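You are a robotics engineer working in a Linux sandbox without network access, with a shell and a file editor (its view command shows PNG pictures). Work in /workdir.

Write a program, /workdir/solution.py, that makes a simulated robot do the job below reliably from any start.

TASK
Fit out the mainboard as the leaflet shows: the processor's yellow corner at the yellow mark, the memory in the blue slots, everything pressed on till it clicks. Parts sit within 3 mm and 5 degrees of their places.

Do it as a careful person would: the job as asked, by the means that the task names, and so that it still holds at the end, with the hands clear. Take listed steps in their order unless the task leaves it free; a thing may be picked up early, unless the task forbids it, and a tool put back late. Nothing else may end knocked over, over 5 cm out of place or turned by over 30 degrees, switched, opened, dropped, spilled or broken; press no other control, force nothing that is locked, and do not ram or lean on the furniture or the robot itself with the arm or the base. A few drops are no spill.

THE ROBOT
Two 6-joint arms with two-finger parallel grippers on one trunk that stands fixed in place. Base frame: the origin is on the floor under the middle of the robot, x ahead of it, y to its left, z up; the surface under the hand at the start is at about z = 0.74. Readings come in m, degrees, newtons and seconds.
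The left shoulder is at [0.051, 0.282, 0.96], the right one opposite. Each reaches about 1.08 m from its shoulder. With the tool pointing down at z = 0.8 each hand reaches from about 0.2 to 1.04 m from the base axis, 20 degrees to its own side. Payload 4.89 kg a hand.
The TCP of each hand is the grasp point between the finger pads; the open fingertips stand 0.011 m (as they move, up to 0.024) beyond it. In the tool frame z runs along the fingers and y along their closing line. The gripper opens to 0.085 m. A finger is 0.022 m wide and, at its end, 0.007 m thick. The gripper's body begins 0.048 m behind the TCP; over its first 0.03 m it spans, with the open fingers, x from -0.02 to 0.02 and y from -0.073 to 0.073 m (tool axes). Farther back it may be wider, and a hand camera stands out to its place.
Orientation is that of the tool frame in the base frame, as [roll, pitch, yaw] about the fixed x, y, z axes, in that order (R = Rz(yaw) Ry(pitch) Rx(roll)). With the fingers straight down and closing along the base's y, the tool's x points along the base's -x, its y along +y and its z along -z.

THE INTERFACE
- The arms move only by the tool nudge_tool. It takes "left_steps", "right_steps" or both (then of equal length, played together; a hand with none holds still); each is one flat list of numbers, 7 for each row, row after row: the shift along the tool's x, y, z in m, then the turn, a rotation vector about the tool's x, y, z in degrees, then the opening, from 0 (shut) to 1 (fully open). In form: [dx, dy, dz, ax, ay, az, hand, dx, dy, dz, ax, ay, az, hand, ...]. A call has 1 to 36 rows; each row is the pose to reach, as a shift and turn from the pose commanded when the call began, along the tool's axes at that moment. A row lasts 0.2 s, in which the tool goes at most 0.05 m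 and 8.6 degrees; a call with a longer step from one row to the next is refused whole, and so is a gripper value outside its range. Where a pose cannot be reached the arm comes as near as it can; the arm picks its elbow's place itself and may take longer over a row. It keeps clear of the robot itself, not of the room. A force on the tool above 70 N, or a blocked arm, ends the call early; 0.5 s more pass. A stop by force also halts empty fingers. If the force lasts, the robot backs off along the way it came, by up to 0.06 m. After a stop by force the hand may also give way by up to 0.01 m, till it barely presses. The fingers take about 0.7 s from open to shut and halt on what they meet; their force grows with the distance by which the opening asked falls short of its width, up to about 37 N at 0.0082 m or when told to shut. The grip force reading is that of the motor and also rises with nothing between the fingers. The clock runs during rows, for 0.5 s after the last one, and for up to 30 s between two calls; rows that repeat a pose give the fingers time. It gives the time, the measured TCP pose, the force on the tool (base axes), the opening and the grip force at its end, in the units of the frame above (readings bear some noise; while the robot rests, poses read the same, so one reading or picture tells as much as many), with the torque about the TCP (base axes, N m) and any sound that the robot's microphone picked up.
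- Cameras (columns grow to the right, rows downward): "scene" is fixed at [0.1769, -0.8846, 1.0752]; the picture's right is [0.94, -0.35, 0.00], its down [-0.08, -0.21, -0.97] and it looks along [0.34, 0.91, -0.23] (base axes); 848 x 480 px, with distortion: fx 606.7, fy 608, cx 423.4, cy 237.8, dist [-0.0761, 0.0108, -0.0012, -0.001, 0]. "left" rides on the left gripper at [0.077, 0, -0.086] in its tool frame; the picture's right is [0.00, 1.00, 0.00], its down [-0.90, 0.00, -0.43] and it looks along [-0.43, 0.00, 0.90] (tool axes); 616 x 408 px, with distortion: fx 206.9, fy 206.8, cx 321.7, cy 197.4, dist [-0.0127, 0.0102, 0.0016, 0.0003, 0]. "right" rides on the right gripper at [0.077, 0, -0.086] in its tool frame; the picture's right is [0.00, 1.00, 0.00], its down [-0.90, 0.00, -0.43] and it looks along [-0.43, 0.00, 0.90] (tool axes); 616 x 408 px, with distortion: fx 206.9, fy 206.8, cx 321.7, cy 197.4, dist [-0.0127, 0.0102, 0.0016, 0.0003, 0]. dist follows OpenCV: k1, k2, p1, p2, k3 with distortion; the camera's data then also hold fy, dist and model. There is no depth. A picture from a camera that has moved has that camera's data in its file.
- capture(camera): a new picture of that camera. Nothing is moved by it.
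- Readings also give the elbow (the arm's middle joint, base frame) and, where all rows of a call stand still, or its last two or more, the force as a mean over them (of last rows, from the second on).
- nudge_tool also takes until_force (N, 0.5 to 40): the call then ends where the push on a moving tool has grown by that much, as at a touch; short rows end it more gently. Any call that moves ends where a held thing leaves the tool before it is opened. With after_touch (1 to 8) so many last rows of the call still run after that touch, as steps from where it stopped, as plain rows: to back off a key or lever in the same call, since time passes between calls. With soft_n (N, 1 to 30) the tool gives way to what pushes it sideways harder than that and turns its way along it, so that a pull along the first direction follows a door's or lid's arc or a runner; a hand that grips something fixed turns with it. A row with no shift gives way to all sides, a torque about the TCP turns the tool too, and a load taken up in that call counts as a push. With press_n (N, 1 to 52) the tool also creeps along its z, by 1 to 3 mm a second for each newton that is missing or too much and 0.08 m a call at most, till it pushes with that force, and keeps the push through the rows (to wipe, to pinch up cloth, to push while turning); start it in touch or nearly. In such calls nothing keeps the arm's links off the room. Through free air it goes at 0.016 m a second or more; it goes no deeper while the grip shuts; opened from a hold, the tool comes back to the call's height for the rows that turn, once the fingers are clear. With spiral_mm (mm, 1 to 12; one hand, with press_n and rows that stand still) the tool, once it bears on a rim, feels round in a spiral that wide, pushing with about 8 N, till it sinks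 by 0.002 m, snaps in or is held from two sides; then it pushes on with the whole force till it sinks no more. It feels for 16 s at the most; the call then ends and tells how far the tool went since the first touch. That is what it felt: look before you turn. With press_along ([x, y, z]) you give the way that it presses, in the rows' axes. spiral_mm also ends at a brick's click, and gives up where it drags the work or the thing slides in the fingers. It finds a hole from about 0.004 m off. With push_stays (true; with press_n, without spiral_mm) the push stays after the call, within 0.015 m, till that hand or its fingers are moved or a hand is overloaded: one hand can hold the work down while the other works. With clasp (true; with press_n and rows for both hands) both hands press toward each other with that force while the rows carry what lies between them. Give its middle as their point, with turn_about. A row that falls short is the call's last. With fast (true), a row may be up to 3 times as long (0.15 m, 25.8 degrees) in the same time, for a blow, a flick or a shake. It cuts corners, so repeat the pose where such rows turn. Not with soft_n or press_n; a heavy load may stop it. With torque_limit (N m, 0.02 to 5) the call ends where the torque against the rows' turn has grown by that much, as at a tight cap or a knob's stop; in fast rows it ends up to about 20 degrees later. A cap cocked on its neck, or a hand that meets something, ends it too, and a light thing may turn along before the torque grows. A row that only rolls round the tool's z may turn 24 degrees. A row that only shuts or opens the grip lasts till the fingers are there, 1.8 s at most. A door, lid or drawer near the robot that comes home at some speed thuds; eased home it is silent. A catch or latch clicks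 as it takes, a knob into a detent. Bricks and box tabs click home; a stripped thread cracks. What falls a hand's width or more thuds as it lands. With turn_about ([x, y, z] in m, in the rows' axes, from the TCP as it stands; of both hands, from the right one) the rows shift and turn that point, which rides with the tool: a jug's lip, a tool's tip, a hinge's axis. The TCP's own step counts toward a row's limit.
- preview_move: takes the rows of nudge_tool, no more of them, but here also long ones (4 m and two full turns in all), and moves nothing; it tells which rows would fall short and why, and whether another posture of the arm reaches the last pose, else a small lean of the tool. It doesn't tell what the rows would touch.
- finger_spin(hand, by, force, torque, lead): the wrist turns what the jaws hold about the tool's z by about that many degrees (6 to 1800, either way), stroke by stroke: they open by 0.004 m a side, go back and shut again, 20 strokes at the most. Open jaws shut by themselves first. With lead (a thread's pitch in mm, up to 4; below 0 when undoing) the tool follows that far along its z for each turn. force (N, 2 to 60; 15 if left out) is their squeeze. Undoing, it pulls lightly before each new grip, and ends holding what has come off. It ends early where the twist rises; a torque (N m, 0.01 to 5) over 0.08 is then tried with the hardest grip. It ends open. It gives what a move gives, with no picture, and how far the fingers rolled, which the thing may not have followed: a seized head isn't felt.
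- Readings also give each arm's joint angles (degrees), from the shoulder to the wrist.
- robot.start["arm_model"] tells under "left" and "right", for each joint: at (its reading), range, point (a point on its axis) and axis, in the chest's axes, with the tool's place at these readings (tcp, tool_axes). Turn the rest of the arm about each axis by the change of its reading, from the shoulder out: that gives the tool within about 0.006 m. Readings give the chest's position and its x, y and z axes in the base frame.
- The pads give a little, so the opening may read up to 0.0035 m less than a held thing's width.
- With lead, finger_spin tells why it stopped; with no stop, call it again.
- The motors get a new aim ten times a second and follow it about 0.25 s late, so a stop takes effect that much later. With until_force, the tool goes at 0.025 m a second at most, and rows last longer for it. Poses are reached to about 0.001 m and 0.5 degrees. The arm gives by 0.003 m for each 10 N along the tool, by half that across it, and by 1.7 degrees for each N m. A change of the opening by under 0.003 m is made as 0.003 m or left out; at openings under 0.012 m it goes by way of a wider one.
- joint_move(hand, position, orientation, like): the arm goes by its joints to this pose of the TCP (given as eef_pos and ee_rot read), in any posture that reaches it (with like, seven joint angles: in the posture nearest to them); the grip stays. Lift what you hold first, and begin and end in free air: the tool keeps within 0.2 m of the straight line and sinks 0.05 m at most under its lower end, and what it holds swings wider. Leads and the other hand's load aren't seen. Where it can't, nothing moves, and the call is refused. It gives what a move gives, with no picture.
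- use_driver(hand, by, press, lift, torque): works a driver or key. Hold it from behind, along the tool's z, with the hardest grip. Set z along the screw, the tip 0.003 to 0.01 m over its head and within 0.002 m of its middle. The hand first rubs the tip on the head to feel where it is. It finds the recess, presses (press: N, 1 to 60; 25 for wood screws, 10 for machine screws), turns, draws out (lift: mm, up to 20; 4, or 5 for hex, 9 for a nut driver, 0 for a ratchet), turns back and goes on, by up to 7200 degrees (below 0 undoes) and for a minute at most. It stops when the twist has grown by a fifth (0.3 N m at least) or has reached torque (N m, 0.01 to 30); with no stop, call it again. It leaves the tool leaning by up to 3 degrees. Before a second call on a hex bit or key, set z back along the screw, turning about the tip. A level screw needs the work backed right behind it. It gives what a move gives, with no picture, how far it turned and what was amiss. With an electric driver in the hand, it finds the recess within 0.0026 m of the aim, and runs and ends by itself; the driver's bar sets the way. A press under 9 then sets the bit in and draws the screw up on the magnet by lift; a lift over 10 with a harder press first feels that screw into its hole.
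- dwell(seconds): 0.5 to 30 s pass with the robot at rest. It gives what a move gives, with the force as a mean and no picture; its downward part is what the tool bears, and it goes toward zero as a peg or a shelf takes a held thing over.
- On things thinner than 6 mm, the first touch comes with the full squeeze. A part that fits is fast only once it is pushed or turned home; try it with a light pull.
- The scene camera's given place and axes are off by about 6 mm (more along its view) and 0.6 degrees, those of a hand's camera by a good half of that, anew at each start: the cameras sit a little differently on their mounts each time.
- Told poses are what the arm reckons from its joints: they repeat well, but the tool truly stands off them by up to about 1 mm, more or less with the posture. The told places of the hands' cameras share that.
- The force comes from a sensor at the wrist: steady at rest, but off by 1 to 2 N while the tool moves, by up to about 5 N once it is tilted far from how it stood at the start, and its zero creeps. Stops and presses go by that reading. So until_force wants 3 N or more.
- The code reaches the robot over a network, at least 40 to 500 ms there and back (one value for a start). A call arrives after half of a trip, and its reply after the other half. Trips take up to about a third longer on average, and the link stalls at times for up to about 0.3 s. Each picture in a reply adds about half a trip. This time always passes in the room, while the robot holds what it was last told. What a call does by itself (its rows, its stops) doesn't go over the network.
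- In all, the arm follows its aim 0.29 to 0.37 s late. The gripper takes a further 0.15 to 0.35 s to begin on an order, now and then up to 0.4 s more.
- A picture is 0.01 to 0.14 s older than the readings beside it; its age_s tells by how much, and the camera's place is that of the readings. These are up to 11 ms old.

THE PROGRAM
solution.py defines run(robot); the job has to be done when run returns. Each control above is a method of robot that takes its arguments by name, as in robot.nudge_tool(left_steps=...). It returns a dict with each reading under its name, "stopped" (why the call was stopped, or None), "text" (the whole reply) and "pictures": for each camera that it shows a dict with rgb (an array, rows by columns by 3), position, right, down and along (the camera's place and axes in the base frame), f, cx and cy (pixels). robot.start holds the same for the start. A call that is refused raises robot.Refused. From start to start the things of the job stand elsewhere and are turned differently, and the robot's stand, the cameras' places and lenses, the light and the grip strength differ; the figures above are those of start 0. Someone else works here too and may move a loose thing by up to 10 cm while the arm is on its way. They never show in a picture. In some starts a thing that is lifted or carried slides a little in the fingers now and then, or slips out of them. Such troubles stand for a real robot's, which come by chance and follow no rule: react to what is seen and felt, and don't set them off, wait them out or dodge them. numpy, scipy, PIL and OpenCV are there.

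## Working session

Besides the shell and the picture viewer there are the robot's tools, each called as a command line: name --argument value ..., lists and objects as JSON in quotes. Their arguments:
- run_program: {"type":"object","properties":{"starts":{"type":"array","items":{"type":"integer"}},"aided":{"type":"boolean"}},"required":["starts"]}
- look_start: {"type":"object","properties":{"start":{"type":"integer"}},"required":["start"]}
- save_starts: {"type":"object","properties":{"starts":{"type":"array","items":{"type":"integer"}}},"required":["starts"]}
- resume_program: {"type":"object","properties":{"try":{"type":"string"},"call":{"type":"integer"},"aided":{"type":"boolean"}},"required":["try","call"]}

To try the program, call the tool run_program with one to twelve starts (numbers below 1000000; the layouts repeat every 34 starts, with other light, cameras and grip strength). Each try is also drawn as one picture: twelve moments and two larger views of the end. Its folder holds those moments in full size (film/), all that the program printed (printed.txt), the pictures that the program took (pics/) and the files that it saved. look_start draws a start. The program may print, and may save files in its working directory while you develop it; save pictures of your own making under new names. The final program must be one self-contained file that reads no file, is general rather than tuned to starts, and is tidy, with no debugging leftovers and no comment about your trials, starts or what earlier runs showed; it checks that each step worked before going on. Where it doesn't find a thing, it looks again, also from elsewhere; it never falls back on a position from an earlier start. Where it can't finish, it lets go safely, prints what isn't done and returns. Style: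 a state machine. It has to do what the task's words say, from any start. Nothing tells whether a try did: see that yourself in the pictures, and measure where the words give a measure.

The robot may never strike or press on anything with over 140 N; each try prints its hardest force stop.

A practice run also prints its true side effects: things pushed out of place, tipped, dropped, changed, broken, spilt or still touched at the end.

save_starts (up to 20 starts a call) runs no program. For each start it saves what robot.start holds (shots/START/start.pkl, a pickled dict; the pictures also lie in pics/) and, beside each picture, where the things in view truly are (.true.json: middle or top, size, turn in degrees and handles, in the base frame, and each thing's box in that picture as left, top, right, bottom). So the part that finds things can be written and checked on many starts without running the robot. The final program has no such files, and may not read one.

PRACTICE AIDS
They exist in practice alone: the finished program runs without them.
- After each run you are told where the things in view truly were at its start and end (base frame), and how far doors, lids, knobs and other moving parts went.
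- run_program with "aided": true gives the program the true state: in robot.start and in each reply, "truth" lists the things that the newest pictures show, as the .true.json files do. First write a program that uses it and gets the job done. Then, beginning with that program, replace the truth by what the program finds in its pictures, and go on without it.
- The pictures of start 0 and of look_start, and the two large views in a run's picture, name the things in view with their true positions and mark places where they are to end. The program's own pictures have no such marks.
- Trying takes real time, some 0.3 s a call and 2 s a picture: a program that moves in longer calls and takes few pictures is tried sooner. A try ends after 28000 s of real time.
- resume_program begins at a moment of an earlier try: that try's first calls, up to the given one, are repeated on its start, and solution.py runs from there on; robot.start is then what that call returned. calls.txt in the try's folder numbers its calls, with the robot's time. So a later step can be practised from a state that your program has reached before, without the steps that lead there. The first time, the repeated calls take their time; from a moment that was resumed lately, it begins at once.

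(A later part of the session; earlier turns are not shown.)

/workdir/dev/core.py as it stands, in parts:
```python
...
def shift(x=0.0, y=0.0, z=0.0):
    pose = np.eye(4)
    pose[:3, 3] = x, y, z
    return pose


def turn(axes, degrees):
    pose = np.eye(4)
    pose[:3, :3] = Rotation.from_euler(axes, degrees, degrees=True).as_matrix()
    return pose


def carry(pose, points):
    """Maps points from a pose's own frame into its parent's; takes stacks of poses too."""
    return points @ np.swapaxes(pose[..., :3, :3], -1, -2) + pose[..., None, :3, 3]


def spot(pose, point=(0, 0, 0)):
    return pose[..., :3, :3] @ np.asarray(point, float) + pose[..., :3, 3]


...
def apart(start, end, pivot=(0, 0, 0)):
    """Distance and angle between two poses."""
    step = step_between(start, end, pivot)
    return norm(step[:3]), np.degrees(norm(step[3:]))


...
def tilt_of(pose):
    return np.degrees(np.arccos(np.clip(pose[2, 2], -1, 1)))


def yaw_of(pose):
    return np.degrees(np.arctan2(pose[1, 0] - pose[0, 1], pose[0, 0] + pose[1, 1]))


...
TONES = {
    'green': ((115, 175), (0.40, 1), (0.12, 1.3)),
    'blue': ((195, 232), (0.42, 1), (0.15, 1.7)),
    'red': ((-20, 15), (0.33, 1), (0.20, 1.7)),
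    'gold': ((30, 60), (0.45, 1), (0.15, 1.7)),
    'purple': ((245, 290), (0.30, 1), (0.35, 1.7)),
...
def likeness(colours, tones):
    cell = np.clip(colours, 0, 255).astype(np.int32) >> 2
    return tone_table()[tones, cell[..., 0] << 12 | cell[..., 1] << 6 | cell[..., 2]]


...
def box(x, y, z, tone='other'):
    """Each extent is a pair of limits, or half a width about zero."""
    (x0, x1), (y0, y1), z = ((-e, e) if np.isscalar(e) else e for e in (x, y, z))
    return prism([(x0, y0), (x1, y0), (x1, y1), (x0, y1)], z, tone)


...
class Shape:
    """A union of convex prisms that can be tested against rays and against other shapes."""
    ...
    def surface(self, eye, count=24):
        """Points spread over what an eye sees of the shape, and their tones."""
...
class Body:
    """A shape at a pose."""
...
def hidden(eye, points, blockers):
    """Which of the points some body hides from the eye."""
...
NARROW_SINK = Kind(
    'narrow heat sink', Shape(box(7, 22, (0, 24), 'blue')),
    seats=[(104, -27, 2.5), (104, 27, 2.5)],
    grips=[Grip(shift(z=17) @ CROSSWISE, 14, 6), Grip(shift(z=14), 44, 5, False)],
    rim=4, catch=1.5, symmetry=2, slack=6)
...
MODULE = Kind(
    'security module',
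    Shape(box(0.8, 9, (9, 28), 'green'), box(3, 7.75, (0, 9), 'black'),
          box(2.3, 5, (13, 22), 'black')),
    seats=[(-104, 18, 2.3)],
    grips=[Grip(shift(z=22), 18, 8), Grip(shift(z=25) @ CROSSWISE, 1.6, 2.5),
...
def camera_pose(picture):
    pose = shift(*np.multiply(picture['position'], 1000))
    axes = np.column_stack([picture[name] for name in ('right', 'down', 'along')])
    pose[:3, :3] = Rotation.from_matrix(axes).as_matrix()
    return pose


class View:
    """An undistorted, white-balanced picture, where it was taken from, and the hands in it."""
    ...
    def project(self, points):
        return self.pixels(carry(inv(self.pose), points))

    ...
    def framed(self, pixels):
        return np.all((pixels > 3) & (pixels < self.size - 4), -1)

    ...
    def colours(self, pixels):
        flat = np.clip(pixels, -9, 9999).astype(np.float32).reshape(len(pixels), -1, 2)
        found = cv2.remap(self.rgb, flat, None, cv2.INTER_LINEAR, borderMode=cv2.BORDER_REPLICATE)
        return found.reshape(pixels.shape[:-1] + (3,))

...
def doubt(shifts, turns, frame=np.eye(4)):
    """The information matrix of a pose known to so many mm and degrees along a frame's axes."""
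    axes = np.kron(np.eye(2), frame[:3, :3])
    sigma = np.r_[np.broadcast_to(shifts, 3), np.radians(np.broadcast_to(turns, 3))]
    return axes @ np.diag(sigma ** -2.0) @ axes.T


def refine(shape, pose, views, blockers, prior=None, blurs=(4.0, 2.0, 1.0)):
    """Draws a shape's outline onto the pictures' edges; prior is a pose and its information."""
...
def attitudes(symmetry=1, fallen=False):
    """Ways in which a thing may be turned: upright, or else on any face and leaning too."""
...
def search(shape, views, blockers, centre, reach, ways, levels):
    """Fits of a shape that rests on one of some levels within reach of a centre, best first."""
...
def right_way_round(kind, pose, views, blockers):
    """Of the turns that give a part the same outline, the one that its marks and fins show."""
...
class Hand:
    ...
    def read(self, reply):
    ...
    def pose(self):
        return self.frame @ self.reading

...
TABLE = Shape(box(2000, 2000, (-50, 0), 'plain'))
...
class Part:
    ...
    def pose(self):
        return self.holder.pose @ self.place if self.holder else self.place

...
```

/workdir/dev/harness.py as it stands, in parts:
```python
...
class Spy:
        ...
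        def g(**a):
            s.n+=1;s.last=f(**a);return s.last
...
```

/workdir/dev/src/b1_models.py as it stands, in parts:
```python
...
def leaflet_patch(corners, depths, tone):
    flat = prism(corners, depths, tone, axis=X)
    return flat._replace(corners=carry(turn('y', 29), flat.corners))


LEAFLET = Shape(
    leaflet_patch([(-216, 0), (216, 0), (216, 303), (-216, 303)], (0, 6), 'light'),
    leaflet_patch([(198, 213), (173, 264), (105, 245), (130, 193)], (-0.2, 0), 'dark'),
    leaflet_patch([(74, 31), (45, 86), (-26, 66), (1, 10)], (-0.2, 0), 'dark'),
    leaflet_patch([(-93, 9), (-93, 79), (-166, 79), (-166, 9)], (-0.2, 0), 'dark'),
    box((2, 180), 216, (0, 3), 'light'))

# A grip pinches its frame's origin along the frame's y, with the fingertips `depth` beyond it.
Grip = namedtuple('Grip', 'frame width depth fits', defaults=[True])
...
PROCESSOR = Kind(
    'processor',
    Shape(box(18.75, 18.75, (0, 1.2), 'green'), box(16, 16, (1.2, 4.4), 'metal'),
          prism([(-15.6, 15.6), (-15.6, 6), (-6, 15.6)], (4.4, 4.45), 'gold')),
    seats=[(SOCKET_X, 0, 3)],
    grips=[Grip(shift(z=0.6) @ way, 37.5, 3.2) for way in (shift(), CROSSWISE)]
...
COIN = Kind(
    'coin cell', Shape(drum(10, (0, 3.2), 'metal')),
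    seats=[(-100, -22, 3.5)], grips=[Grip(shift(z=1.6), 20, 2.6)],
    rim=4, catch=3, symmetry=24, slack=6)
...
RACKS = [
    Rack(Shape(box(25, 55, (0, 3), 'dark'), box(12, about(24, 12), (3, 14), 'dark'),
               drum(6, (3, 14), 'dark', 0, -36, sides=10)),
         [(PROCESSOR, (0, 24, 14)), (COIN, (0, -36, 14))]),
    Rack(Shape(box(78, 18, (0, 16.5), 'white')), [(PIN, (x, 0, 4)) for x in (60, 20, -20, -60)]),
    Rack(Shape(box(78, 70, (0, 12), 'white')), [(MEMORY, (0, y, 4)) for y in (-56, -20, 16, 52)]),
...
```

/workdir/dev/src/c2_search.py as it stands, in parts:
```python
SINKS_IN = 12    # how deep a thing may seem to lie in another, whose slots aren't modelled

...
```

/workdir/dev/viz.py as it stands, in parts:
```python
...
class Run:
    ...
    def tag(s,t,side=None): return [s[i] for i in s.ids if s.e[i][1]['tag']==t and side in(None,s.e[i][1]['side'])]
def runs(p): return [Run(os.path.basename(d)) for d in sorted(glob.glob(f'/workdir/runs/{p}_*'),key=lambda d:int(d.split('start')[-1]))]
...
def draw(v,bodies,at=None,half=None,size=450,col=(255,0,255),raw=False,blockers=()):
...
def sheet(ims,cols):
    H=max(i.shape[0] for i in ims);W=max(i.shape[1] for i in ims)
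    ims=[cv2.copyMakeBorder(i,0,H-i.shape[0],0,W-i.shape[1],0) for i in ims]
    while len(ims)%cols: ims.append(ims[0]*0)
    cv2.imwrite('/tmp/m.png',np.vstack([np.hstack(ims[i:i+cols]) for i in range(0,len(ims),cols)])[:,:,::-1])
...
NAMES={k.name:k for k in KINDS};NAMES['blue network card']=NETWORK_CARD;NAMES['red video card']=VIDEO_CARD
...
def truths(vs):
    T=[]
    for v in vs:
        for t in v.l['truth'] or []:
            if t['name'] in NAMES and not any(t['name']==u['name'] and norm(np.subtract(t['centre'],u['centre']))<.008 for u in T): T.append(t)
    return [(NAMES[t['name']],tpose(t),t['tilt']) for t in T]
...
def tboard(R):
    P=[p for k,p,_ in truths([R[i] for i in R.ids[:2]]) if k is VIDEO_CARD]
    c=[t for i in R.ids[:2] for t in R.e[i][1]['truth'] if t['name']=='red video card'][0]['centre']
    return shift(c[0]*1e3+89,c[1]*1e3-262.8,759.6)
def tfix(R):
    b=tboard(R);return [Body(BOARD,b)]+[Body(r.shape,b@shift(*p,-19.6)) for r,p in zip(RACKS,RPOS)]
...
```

View /tmp/m.png

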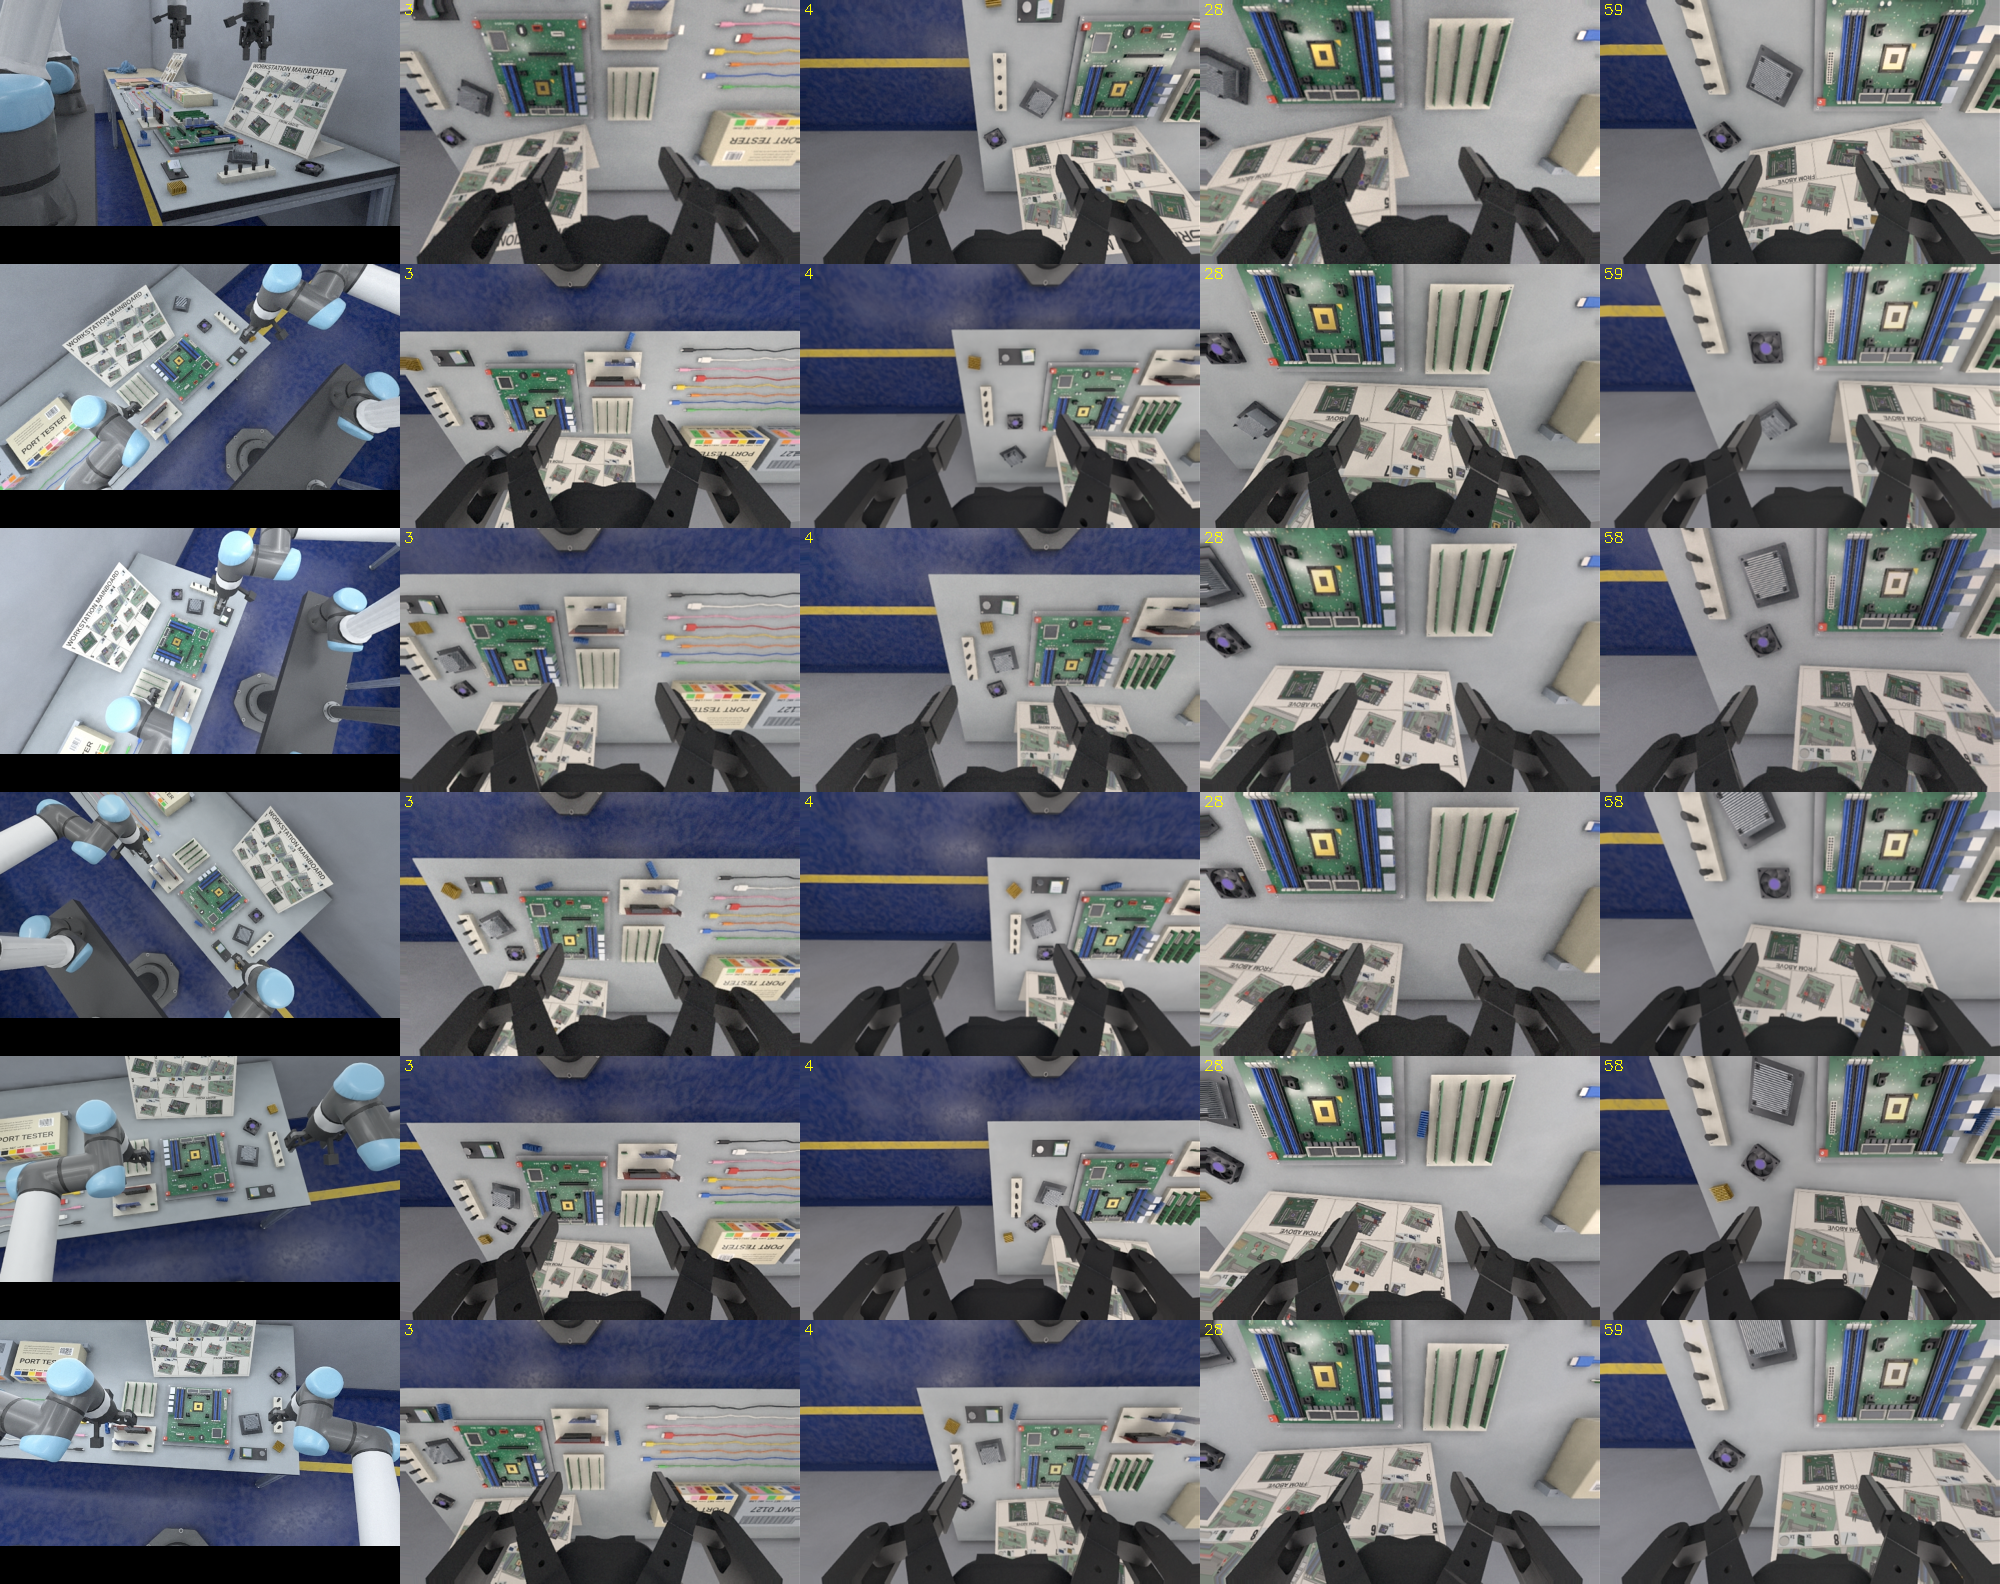

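```bash
cd /workdir/dev; python3 - <<'EOF'
p='src/b1_models.py';s=open(p).read()
a=s.index("LEAFLET = Shape(");b=s.index("# A grip pinches")
s=s[:a]+'''LEAFLET = Shape(leaflet_patch([(-216, 0), (216, 0), (216, 303), (-216, 303)], (0, 6), 'light'),
                box((2, 180), 216, (0, 3), 'light'))
# The leaflet's lowest row of pictures, by which it is recognised.
LEAFLET_FOOT = Shape(
    leaflet_patch([(-216, 0), (110, 0), (110, 96), (-216, 96)], (0, 2), 'light'),
    leaflet_patch([(74, 31), (45, 86), (-26, 66), (1, 10)], (-0.2, 0), 'dark'),
    leaflet_patch([(-93, 9), (-93, 79), (-166, 79), (-166, 9)], (-0.2, 0), 'dark'))

'''+s[b:]
open(p,'w').write(s)
EOF
./py <<'EOF'
ims=[]
for R in runs('010'):
    vs=R.tag('survey')
    if not vs: continue
    b=tboard(R);t=time.time();f=search(LEAFLET_FOOT,vs,tfix(R),spot(b,(270,0,0)),(140,350),[turn('z',a) for a in range(-30,31,10)],[740])
    print(R.name,'%.2f %.2f'%(f[0].quality,max([x.quality for x in f if apart(x.pose,f[0].pose)[0]>20]+[0])),spot(inv(b)@f[0].pose).round(),round(yaw_of(f[0].pose)),'%.0fs'%(time.time()-t));pickle.dump(f[0].pose,open(R.d+'/leaf.pkl','wb'))
    p=pic(R.d+'/pics/000_scene.png');v=View(p,camera_pose(p),1,[])
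    ims.append(draw(v,[Body(LEAFLET,f[0].pose),Body(LEAFLET_FOOT,f[0].pose)],spot(f[0].pose,(70,0,130)),300,300))
sheet(ims,5)
EOF
```

```text
0 0.55 0.36 [197. -94. -13.] 13 12s
1 0.50 0.35 [168. 129. -15.] -2 10s
4 0.52 0.32 [189.  28. -14.] 4 10s
13 0.53 0.41 [221.  37. -14.] -3 10s
14 0.49 0.28 [179.  18. -14.] -3 12s
18 0.53 0.37 [226. -73. -13.] -7 12s
19 0.52 0.34 [228.   2. -13.] 0 10s
20 0.53 0.36 [208.  12. -14.] 1 9s
27 0.60 0.40 [222.  24. -13.] -5 9s
32 0.58 0.33 [184.  -2. -14.] 4 8s
```

View /tmp/m.png

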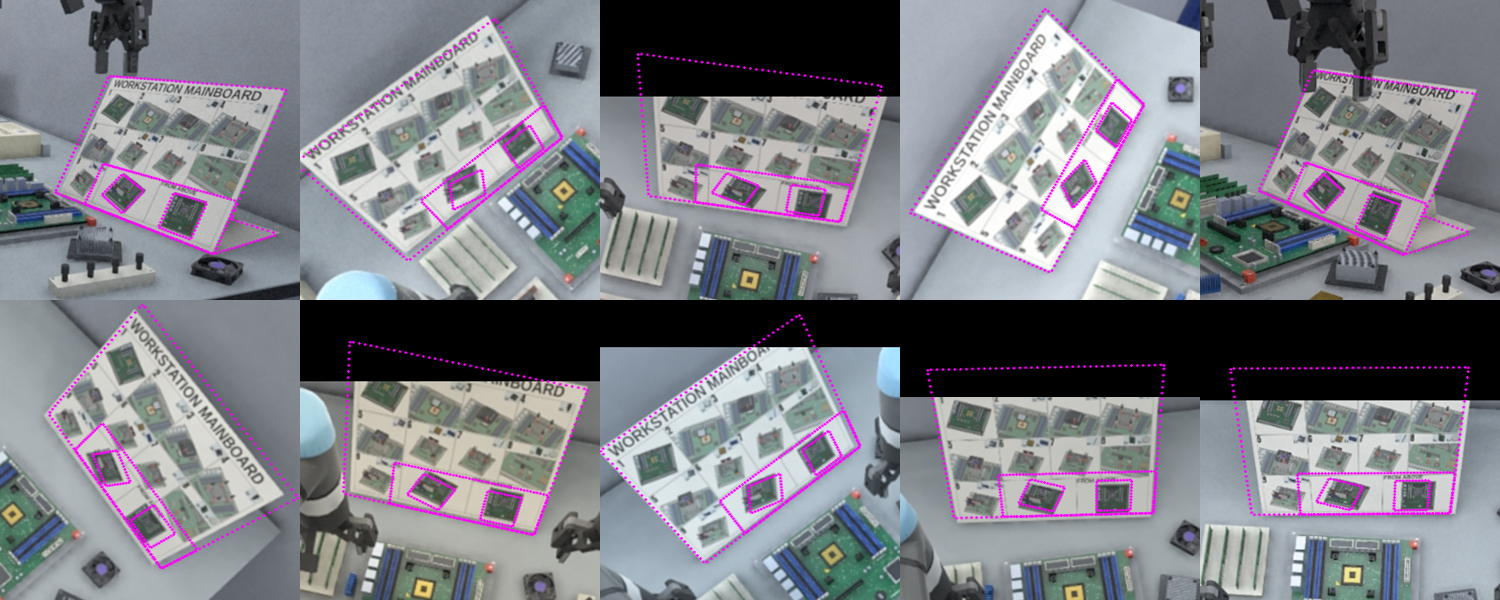

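```bash
cd /workdir/dev; python3 - <<'EOF'
p='src/b1_models.py';s=open(p).read()
s=s.replace("carry(turn('y', 29), flat.corners)","carry(shift(z=5) @ turn('y', 29), flat.corners)")
s=s.replace("""LEAFLET = Shape(leaflet_patch([(-216, 0), (216, 0), (216, 303), (-216, 303)], (0, 6), 'light'),
                box((2, 180), 216, (0, 3), 'light'))""","""LEAFLET = Shape(leaflet_patch([(-219, 0), (219, 0), (226, 312), (-226, 312)], (-5, 9), 'light'),
                box((2, 180), 216, (0, 3), 'light'))""")
s=s.replace("""    leaflet_patch([(-216, 0), (110, 0), (110, 96), (-216, 96)], (0, 2), 'light'),""","""    leaflet_patch([(-216, 0), (110, 0), (110, 96), (-216, 96)], (0, 6), 'light'),""")
open(p,'w').write(s)
EOF
cat > ev2.py <<'EOF'
def one(d):
    R=Run(d);out={};sv=R.tag('survey')
    if not sv: return R.name,out
    fx=tfix(R)+[Body(TABLE,shift(z=740))]
    for n,k in NAMES.items():
        vs=R.tag(n)[:3]
        if not vs: continue
        T=truths(vs[-1:]);aim=spot(vs[-1].l['hands'][0][0])
        c=[t for t in T if t[0] is k]
        if not c: continue
        _,P,tilt=min(c,key=lambda t:norm((spot(t[1])-aim)[:2]))
        bl=fx+[Body(kk.shape,p) for kk,p,_ in T if p is not P]
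        start=P
        for r,F in zip(RACKS,fx[1:]):
            for kk,pl in r.stock:
                if kk is k and norm(spot(F.pose,pl)-spot(P))<(35 if k in(COIN,PROCESSOR) else 10): start=F.pose@shift(*pl)
        t=time.time();f=refine(k.shape,start,vs,bl)
        fs=search(k.shape,vs,bl,spot(start),45,attitudes(max(k.symmetry,k.lookalikes),True),[740,747,754]);g=fs[0]
        w=right_way_round(k,g.pose,vs+sv,bl);e=(yaw_of(w)-yaw_of(P)+180/k.symmetry)%(360/k.symmetry)-180/k.symmetry
        out[n]='%2s q%.2f %s | q%.2f s%.2f %s t%d false %.2f alt %.2f way %d %.0fs'%(R.name,f.quality,err(k,f.pose,P).round(1),g.quality,g.spread,err(k,g.pose,P).round(1),tilt,
            max([x.quality for x in fs if apart(x.pose,P,k.shape.middle)[0]>k.shape.radius]+[0]),max([x.quality for x in fs if 3<apart(x.pose,g.pose,k.shape.middle)[0]<k.shape.radius or abs(tilt_of(x.pose)-tilt_of(g.pose))>20]+[0]),e,time.time()-t)
    return R.name,out
from multiprocessing import Pool
with Pool(2) as p: res=p.map(one,[os.path.basename(R.d) for R in runs('010')],1)
for n in NAMES:
    L=[o[n] for _,o in res if n in o]
    if L: print(n);print('\n'.join(' '.join(l.split()) for l in L))
EOF
time ./py < ev2.py
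```

```text
multiprocessing.pool.RemoteTraceback: 
"""
Traceback (most recent call last):
  File "/workdir/dev/_tmp.py", line 19, in one
    fs=search(k.shape,vs,bl,spot(start),45,attitudes(max(k.symmetry,k.lookalikes),True),[740,747,754]);g=fs[0]
                                                                                                         ~~^^^
IndexError: list index out of range
"""

The above exception was the direct cause of the following exception:

Traceback (most recent call last):
  File "/workdir/dev/_tmp.py", line 25, in <module>
    with Pool(2) as p: res=p.map(one,[os.path.basename(R.d) for R in runs('010')],1)
                           ~~~~~^^^^^^^^^^^^^^^^^^^^^^^^^^^^^^^^^^^^^^^^^^^^^^^^^^^^
IndexError: list index out of range

real	2m42.555s
user	4m26.186s
sys	0m1.744s
```

```bash
cd /workdir/dev; sed -i 's/^SINKS_IN = 12/SINKS_IN = 15/' src/c2_search.py; sed -i 's/;g=fs\[0\]/ or [f._replace(quality=0)];g=fs[0]/' ev2.py; time ./py < ev2.py
```

```text
processor
0 q0.09 [ 2.5 13.4 -1.8 24. -8.3] | q0.39 s0.19 [ 1.2 0.3 -0.5 24. 0.2] t24 false 0.20 alt 0.20 way 0 6s
1 q0.27 [-0.7 -0.4 1.1 1.9 0.5] | q0.28 s0.24 [-0.7 -0.4 1.1 1.8 0.6] t0 false 0.14 alt 0.16 way 0 5s
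4 q0.33 [-0.3 -0.5 0.9 3.1 -0.8] | q0.33 s0.22 [-0.4 -0.4 0.9 2.8 -0.6] t0 false 0.15 alt 0.15 way 0 5s
13 q0.31 [ 1. -0.2 0.6 1.9 -0.3] | q0.31 s0.23 [ 0.9 -0.2 0.6 2. -0.2] t0 false 0.15 alt 0.17 way 0 4s
14 q0.06 [ 0.2 17.3 6.1 2.9 -1.4] | q0.40 s0.20 [ 0.2 -0.1 0.8 30. 0.3] t30 false 0.19 alt 0.19 way 0 4s
18 q0.27 [-0.4 0.7 0.6 3.9 -0.2] | q0.27 s0.24 [-0.4 0.7 0.6 3.9 -0.1] t0 false 0.25 alt 0.25 way 0 5s
19 q0.10 [ 1.3 26.5 -6.6 18.6 -0.9] | q0.29 s0.21 [-0.6 -0.4 1.2 29.7 0.9] t29 false 0.18 alt 0.18 way 0 6s
20 q0.32 [-0.5 0.3 0.4 3.2 -0.4] | q0.32 s0.24 [-0.5 0.3 0.5 3.1 -0.4] t0 false 0.19 alt 0.19 way 0 5s
27 q0.34 [-0.2 -0. 0.7 3.9 -0.1] | q0.34 s0.22 [-0.2 -0. 0.7 3.8 -0.1] t0 false 0.24 alt 0.24 way 0 5s
32 q0.32 [-0.2 -0.6 0.6 3.5 -0.2] | q0.31 s0.23 [-0.2 -0.6 0.6 3.5 -0.1] t0 false 0.18 alt 0.22 way 0 5s
processor heat sink
0 q0.68 [ 0.4 -0.2 -1. 1. 0. ] | q0.68 s0.13 [ 0.4 -0.3 -1. 1.1 0. ] t0 false 0.12 alt 0.30 way 0 6s
1 q0.62 [ 1. -0.5 -1.7 0.4 0.4] | q0.62 s0.31 [ 0.9 -0.6 -1.7 0.5 0.4] t0 false 0.07 alt 0.28 way 0 4s
4 q0.60 [ 0.3 -1.4 -0.1 0.4 -0. ] | q0.60 s0.14 [ 0.3 -1.4 -0.1 0.4 -0. ] t0 false 0.11 alt 0.23 way 0 5s
13 q0.60 [ 0.5 -0.5 -1.2 0.2 -0.6] | q0.60 s0.14 [ 0.6 -0.5 -1.2 0.2 -0.6] t0 false 0.07 alt 0.35 way 0 5s
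14 q0.65 [ 1.1 -0.2 -0.4 1.4 0.3] | q0.65 s0.15 [ 1.1 -0.2 -0.4 1.4 0.3] t0 false 0.12 alt 0.29 way 0 7s
18 q0.57 [-0. 1.3 -1.1 0.6 0.4] | q0.59 s0.14 [ 0.1 1.3 -1.2 1.1 0.4] t0 false 0.14 alt 0.31 way 0 4s
19 q0.52 [-0.8 -0.4 -0.2 1. -0.1] | q0.52 s0.15 [-0.8 -0.3 -0.1 1. -0.1] t0 false 0.07 alt 0.21 way 0 5s
20 q0.63 [ 0.2 0.4 -0.4 0.4 -0.1] | q0.63 s0.13 [ 0.2 0.4 -0.4 0.4 -0.1] t0 false 0.12 alt 0.20 way 0 4s
27 q0.66 [-0.5 -0.1 -0.2 0.4 0.1] | q0.66 s0.13 [-0.5 -0.1 -0.2 0.4 0.1] t0 false 0.13 alt 0.33 way 0 5s
32 q0.63 [-0.6 -1.1 -0.2 0.3 -0.3] | q0.63 s0.12 [-0.6 -1.1 -0.2 0.3 -0.3] t0 false 0.11 alt 0.26 way 0 5s
push pin
0 q0.71 [ 0.4 -0. -0.9 0.4 -5.7] | q0.73 s0.37 [ 0.5 0.1 -0.9 0.3 -2.3] t0 false 0.63 alt 0.41 way -2 3s
1 q0.68 [-0.2 0.1 -0.4 0.4 -5.3] | q0.68 s0.35 [-0.3 0.1 -0.3 0.3 4.8] t0 false 0.66 alt 0.42 way 4 3s
4 q0.70 [-0.4 -1. 0.5 0.2 3.7] | q0.77 s0.90 [40.5 -0.7 -0.1 3.5 6.7] t0 false 0.77 alt 0.38 way 6 4s
13 q0.66 [ 0.4 -0.9 -0.4 0.6 -1.3] | q0.73 s0.92 [41.1 -0.3 -0.7 2.9 -3.2] t0 false 0.73 alt 0.52 way -3 6s
14 q0.67 [ 0.2 -0.2 0.2 0.5 -5. ] | q0.72 s1.12 [41.4 0.3 -0.7 4.5 -4.3] t0 false 0.72 alt 0.52 way -4 3s
18 q0.68 [ 0.1 0.7 -0.5 0.6 -3.1] | q0.72 s2.63 [41. 1.2 -0.9 4. -4.2] t0 false 0.72 alt 0.38 way -4 3s
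19 q0.49 [-0.4 -0.2 -0.1 0.6 -5. ] | q0.48 s0.40 [-0.4 -0.1 -0. 0.2 6.1] t0 false 0.44 alt 0.27 way 6 3s
20 q0.67 [-0.2 0.2 -0.6 0.4 5.7] | q0.72 s1.77 [41.1 0.7 -1.2 4.6 -5.7] t0 false 0.72 alt 0.46 way -5 3s
27 q0.75 [-0.5 0. 0.1 0.1 6.5] | q0.77 s2.67 [41.1 0.3 -0.3 5.4 -6.5] t0 false 0.77 alt 0.52 way -6 4s
32 q0.62 [-0.4 -0.7 -0.5 0.1 -0.8] | q0.64 s3.37 [41.4 -0.8 -1.4 5.9 -4. ] t0 false 0.64 alt 0.28 way -4 5s
cooler fan
0 q0.75 [ 0.4 -0.5 0.3 0.6 -0.6] | q0.75 s0.28 [ 0.4 -0.5 0.3 0.6 -0.6] t0 false 0.07 alt 0.69 way -90 4s
1 q0.63 [-0.3 -0. 0.8 0.3 0.2] | q0.63 s0.16 [-0.3 -0. 0.8 0.3 0.2] t0 false 0.03 alt 0.59 way 0 4s
4 q0.63 [ 0.4 -1.7 1. 0.7 -0.1] | q0.64 s0.26 [ 0.4 -1.7 1. 0.7 -0.1] t0 false 0.03 alt 0.59 way -90 4s
13 q0.65 [ 0.3 -1.1 -0. 0.6 -0.6] | q0.65 s0.20 [ 0.3 -1.1 -0.1 0.6 -0.6] t0 false 0.05 alt 0.61 way 0 6s
14 q0.63 [ 0.8 -0.7 0.8 0.3 -0.4] | q0.63 s0.28 [ 0.8 -0.7 0.8 0.4 -0.4] t0 false 0.06 alt 0.59 way 0 4s
18 q0.63 [-0.2 0.3 -0.1 0.3 0.1] | q0.63 s0.16 [-0.2 0.3 -0.1 0.3 0.1] t0 false 0.06 alt 0.59 way 0 4s
19 q0.55 [-0.2 -0.2 0.6 0.3 0.5] | q0.55 s0.16 [-0.2 -0.2 0.6 0.3 0.5] t0 false 0.05 alt 0.53 way 0 4s
20 q0.66 [-0. 0.1 0.2 0.2 0.2] | q0.66 s0.24 [-0. 0.1 0.2 0.3 0.2] t0 false 0.00 alt 0.62 way 0 4s
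27 q0.72 [-0.1 -0.1 1.2 0.6 -0.2] | q0.72 s0.19 [-0.1 -0.1 1.2 0.6 -0.2] t0 false 0.04 alt 0.68 way 0 4s
32 q0.67 [-0.4 -1.1 0.3 0.1 -0.4] | q0.67 s0.28 [-0.4 -1.1 0.3 0.2 -0.5] t0 false 0.07 alt 0.61 way 0 4s
narrow heat sink
0 q0.51 [-0.1 0.1 -2.3 2. -0.2] | q0.52 s0.39 [ -0.2 0.1 -2.2 178.1 65.8] t0 false 0.05 alt 0.51 way 65 3s
1 q0.48 [ 0. -0. -2.6 1.3 -0.4] | q0.48 s0.37 [ 0. -0. -2.6 178.7 -19.7] t0 false 0.00 alt 0.48 way -19 2s
4 q0.50 [ 0.4 -0. -3.1 0.7 -0.6] | q0.50 s0.36 [ 0.4 -0. -3.1 179.3 -10.5] t0 false 0.14 alt 0.50 way -10 5s
13 q0.36 [ 0.7 -0.2 -1.8 2.4 0. ] | q0.42 s0.70 [ 5.7 0.2 -7.6 39.9 -0.6] t0 false 0.00 alt 0.36 way 0 3s
14 q0.09 [ 1.1 2.2 -3. 2.7 -1.6] | q0.00 s4.08 [ 1.1 2.2 -3. 2.7 -1.6] t0 false 0.00 alt 0.00 way -1 0s
18 q0.49 [-0.1 -0.3 0.5 3.7 -0. ] | q0.49 s0.32 [-0.1 -0.3 0.5 3.7 -0. ] t0 false 0.24 alt 0.49 way 0 3s
19 q0.43 [ 0.1 -0.4 2.3 1.3 0.4] | q0.45 s0.32 [-0.2 -0.3 2.2 0.7 0.5] t0 false 0.07 alt 0.44 way 0 5s
20 q0.57 [-0.3 0.3 0.1 2.7 0.3] | q0.57 s0.30 [-0.3 0.3 0.1 2.7 0.3] t0 false 0.06 alt 0.57 way 0 5s
27 q0.47 [-0.7 0.2 -0.4 3.5 -0.6] | q0.48 s0.30 [-0.6 0.2 -0.3 3.9 -0.7] t0 false 0.05 alt 0.47 way 0 4s
32 q0.26 [ 1.3 0.5 -1.7 0.6 0. ] | q0.27 s2.76 [ 2.2 0.6 -2.2 178.6 -37.8] t0 false 0.01 alt 0.23 way -37 2s
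memory stick
0 q0.19 [-0.5 -0.2 -1. 1. -0.1] | q0.27 s6.50 [ -0.6 -73.6 -2.1 4.1 0.9] t0 false 0.27 alt 0.10 way 0 4s
1 q0.21 [ 0.3 -0.8 0.3 0.8 0.1] | q0.26 s0.76 [ 2.4 -36.3 1. 0.6 0. ] t0 false 0.25 alt 0.25 way 0 3s
4 q0.17 [ 0.3 -0.8 -0.8 1.2 -0.4] | q0.16 s0.61 [-3.2 -0.7 -0.8 1.4 -0.4] t0 false 0.03 alt 0.16 way 0 6s
13 q0.23 [ 1. -0.4 0.1 0.5 -0.1] | q0.24 s0.29 [ 1. -0.3 0.1 0.6 -0.1] t0 false 0.08 alt 0.15 way 0 4s
14 q0.22 [-0.3 0.1 -0.3 0.5 -0.1] | q0.29 s1.01 [ -0.8 -73.1 -2.2 2.8 1. ] t0 false 0.29 alt 0.10 way 0 4s
18 q0.23 [ 0.4 -0.5 0.5 0.2 -0.2] | q0.22 s0.31 [ 0.4 -0.5 0.5 0.2 -0.2] t0 false 0.15 alt 0.18 way 0 3s
19 q0.17 [ 0.1 -0.4 -0.3 0.3 0.1] | q0.17 s0.57 [ -0.7 -35.7 -0.4 2.3 -0.2] t0 false 0.15 alt 0.17 way 0 3s
20 q0.24 [ 0.1 -0.2 0. 1.3 -0.4] | q0.25 s0.29 [ 0. -0.2 0. 1.4 -0.4] t0 false 0.04 alt 0.16 way 0 4s
27 q0.23 [ 0.1 0.2 -0.1 0.3 -0. ] | q0.22 s0.28 [ 0.1 0.2 -0.1 0.2 0. ] t0 false 0.07 alt 0.19 way 0 4s
32 q0.16 [ 0. 1. -0.5 0.3 -0.3] | q0.26 s0.46 [ -0.4 -71.8 -1.4 1.9 -0.3] t0 false 0.26 alt 0.18 way 0 3s
security module
0 q0.13 [-0.4 0.2 0.4 0.6 -1.4] | q0.40 s3.35 [ 55.9 23.3 -11.1 156.1 2.1] t0 false 0.40 alt 0.28 way 2 3s
1 q0.22 [ 0.1 -0.7 1.1 0.9 0.9] | q0.38 s0.74 [ 0.6 2. -10.9 159.8 -47.9] t0 false 0.37 alt 0.34 way -47 2s
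4 q0.15 [ 0.1 -0.7 0.3 1.6 -1.1] | q0.43 s1.39 [ 0.5 1.1 -11.8 168.7 -97.1] t0 false 0.42 alt 0.42 way -97 3s
13 q0.20 [ 0.9 -0.5 1. 0.5 0.7] | q0.48 s2.22 [ 6.4 -1.9 -14.1 149.8 147.9] t0 false 0.00 alt 0.38 way 147 3s
14 q0.17 [-0.4 0.3 1.4 1.6 -0.4] | q0.56 s1.79 [ 5.2 -0.5 -14.9 151.5 154.9] t0 false 0.37 alt 0.44 way 154 3s
18 q0.22 [ 0.3 -0.4 1.5 0.7 -0.2] | q0.35 s1.44 [ 30.3 39.6 46.2 139.4 117.7] t0 false 0.35 alt 0.35 way 117 4s
19 q0.20 [-0.1 -0.4 2.1 0.9 0.5] | q0.40 s1.08 [ -0. -3.3 -10.8 160. -139.2] t0 false 0.37 alt 0.37 way -139 3s
20 q0.23 [ 0. -0.2 0.8 0.2 -0.7] | q0.33 s0.88 [ -0.2 -0.5 -11.2 172.7 100.8] t0 false 0.32 alt 0.32 way 100 3s
27 q0.26 [-0. 0.2 1.4 0.4 0.5] | q0.44 s0.97 [ 0.4 2.5 -9.3 164. -84.1] t0 false 0.40 alt 0.37 way -84 3s
32 q0.21 [0.4 0.8 0.3 0.9 0.2] | q0.47 s0.95 [ 1.7 3.2 -12.2 160.7 99. ] t0 false 0.21 alt 0.40 way 99 2s
coin cell
0 q0.91 [ 0.7 0.2 0.8 9.2 -5.8] | q0.91 s0.25 [ 0.7 0.2 0.8 170.8 -0.7] t0 false 0.00 alt 0.90 way 0 3s
1 q0.89 [-0.1 0.1 1.2 7.5 1.9] | q0.89 s0.25 [ -0.1 0.1 1.2 172.3 5.7] t0 false 0.28 alt 0.89 way 5 2s
4 q0.91 [-0. -0.8 1.2 9.7 0.4] | q0.91 s0.26 [ -0. -0.8 1.2 170.5 -1.9] t0 false 0.84 alt 0.89 way -1 3s
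13 q0.92 [ 0.8 -0.5 0.5 8. 1.7] | q0.92 s0.24 [ 0.8 -0.5 0.5 172.2 2.1] t0 false 0.47 alt 0.92 way 2 3s
14 q0.91 [ 0.4 -0.1 1.3 8. 0.4] | q0.91 s0.27 [ 0.4 -0.1 1.3 172.4 -3.2] t0 false 0.52 alt 0.91 way -3 3s
18 q0.17 [12.8 -2.4 11.1 16.6 -7.4] | q0.80 s0.29 [-0.7 0.5 1.1 51.8 -3.5] t47 false 0.26 alt 0.79 way -3 4s
19 q0.89 [ 0. 0. 0.2 4.4 -2.5] | q0.89 s0.24 [ 0. 0. 0.2 175.6 -3.3] t0 false 0.00 alt 0.88 way -3 3s
20 q0.90 [-0.2 0.2 1.4 9.3 -0.2] | q0.90 s0.26 [ -0.3 0.2 1.4 171.2 -5.1] t0 false 0.58 alt 0.89 way -5 3s
27 q0.89 [-0.1 -0. 0.8 9.3 -1. ] | q0.89 s0.25 [ -0.2 -0. 0.9 170.3 7.3] t0 false 0.00 alt 0.88 way 7 2s
32 q0.89 [-0. -0.5 0.6 9.1 3.1] | q0.89 s0.25 [ 0. -0.5 0.6 9.4 4.1] t0 false 0.60 alt 0.89 way 4 3s
real	2m42.495s
user	4m25.855s
sys	0m1.490s
```

```bash
cd /workdir/dev; cat >> viz.py <<'EOF'
def cases(p='010'):
    for R in runs(p):
        if not R.tag('survey'): continue
        fx=tfix(R)+[Body(TABLE,shift(z=740))]
        for n,k in NAMES.items():
            vs=R.tag(n if 'card' not in n else 'security module')[:3]
            if not vs or n in('network card','video card'): continue
            T=truths(vs[-1:]);aim=spot(vs[-1].l['hands'][0][0]);c=[t for t in T if t[0] is k]
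            if not c: continue
            _,P,tilt=min(c,key=lambda t:norm((spot(t[1])-aim)[:2]))
            if tilt>3 or (k is NARROW_SINK and R.name in('14','32')): continue
            yield R,k,P,vs,fx+[Body(kk.shape,p) for kk,p,_ in T if p is not P]
EOF
./py <<'EOF'
import collections
D=collections.defaultdict(list);ims=[]
for R,k,P,vs,bl in cases():
    f=refine(k.shape,P,vs,bl,(P,doubt((8,8,.7),(.7,.7,15))))
    for v in vs:
        pts,t=k.shape.surface(spot(inv(f.pose),v.eye),24);pts=carry(f.pose,pts);px=v.project(pts);ok=v.framed(px)&~hidden(v.eye,pts,bl+v.hands)
        if ok.any():
            for c,tt in zip(v.colours(px[ok]),t[ok]): D[k.name,tt].append(c)
    if (k is NARROW_SINK and R.name in('4','19','20')) or (R.name=='27' and k in(PROCESSOR,MODULE,COIN)): ims+=[draw(v,[Body(k.shape,f.pose)],spot(P,k.shape.middle),k.shape.radius*1.2,320,blockers=bl) for v in vs]
sheet(ims,6)
for (n,t),c in D.items():
    c=np.array(c,np.float32);h=cv2.cvtColor(c[None]/150,cv2.COLOR_RGB2HSV)[0];q=np.percentile(h,[8,50,92],axis=0).T
    print(n[:12],list(TONES)[t],len(c),'%.2f'%likeness(c,t).mean(),q[0].round(),q[1],q[2])
EOF
```

```text
processor he plain 4725 1.00 [214. 236. 292.] [0.02 0.04 0.08] [0.57 0.77 0.99]
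processor he grey 3656 0.99 [226. 250. 284.] [0.02 0.04 0.08] [0.28 0.42 0.69]
processor he metal 732 1.00 [216. 226. 247.] [0.03 0.06 0.1 ] [0.35 0.51 0.76]
processor he black 270 0.94 [218. 244. 317.] [0.02 0.05 0.1 ] [0.21 0.32 0.51]
processor he dark 62 1.00 [209. 233. 266.] [0.02 0.04 0.13] [0.23 0.3  0.43]
push pin black 10854 0.80 [ 13.  35. 346.] [0.03 0.08 0.15] [0.29 0.4  0.73]
cooler fan black 187 0.99 [215. 258. 328.] [0.03 0.07 0.25] [0.08 0.22 0.38]
cooler fan dark 11292 0.99 [216. 270. 342.] [0.03 0.05 0.17] [0.13 0.34 0.57]
cooler fan purple 1039 1.00 [253. 254. 255.] [0.37 0.48 0.52] [0.8  1.   1.12]
narrow heat  blue 12978 0.94 [219. 221. 224.] [0.37 0.66 0.87] [0.42 0.6  0.88]
memory stick green 7427 0.36 [103. 121. 132.] [0.19 0.28 0.38] [0.41 0.56 0.76]
memory stick black 5546 0.86 [ 42.  94. 127.] [0.12 0.18 0.31] [0.3  0.42 0.58]
memory stick light 607 0.52 [33. 42. 89.] [0.09 0.12 0.16] [0.45 0.55 0.63]
security mod green 5195 0.37 [ 85. 121. 131.] [0.16 0.28 0.4 ] [0.36 0.6  0.85]
security mod black 4186 0.92 [ 36.  76. 120.] [0.1  0.15 0.26] [0.24 0.35 0.55]
coin cell metal 12347 1.00 [  6.  31. 353.] [0.02 0.03 0.11] [0.73 1.14 1.53]
network card metal 3472 0.90 [ 33. 230. 258.] [0.03 0.12 0.4 ] [0.41 0.61 0.96]
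network card blue 3814 0.62 [226. 229. 243.] [0.14 0.39 0.58] [0.43 0.61 0.81]
network card black 821 0.92 [ 23.  42. 325.] [0.03 0.11 0.26] [0.18 0.3  0.55]
video card red 2296 0.95 [  1.   5. 358.] [0.32 0.57 0.72] [0.31 0.47 0.68]
video card black 3793 0.92 [ 13.  59. 347.] [0.03 0.07 0.24] [0.08 0.2  0.53]
video card metal 1297 0.81 [  3. 218. 357.] [0.02 0.13 0.51] [0.33 0.54 0.86]
processor metal 4575 0.99 [ 22. 231. 259.] [0.02 0.06 0.13] [0.96 1.15 1.44]
processor green 1401 0.32 [117. 140. 156.] [0.11 0.26 0.39] [0.41 0.55 0.8 ]
processor gold 228 0.88 [43. 46. 51.] [0.32 0.53 0.74] [1.21 1.39 1.53]
network card gold 8 0.00 [ 16.  28. 177.] [0.07 0.09 0.1 ] [0.49 0.53 0.55]
video card gold 2 0.00 [25. 28. 31.] [0.2  0.23 0.25] [0.13 0.16 0.19]
```

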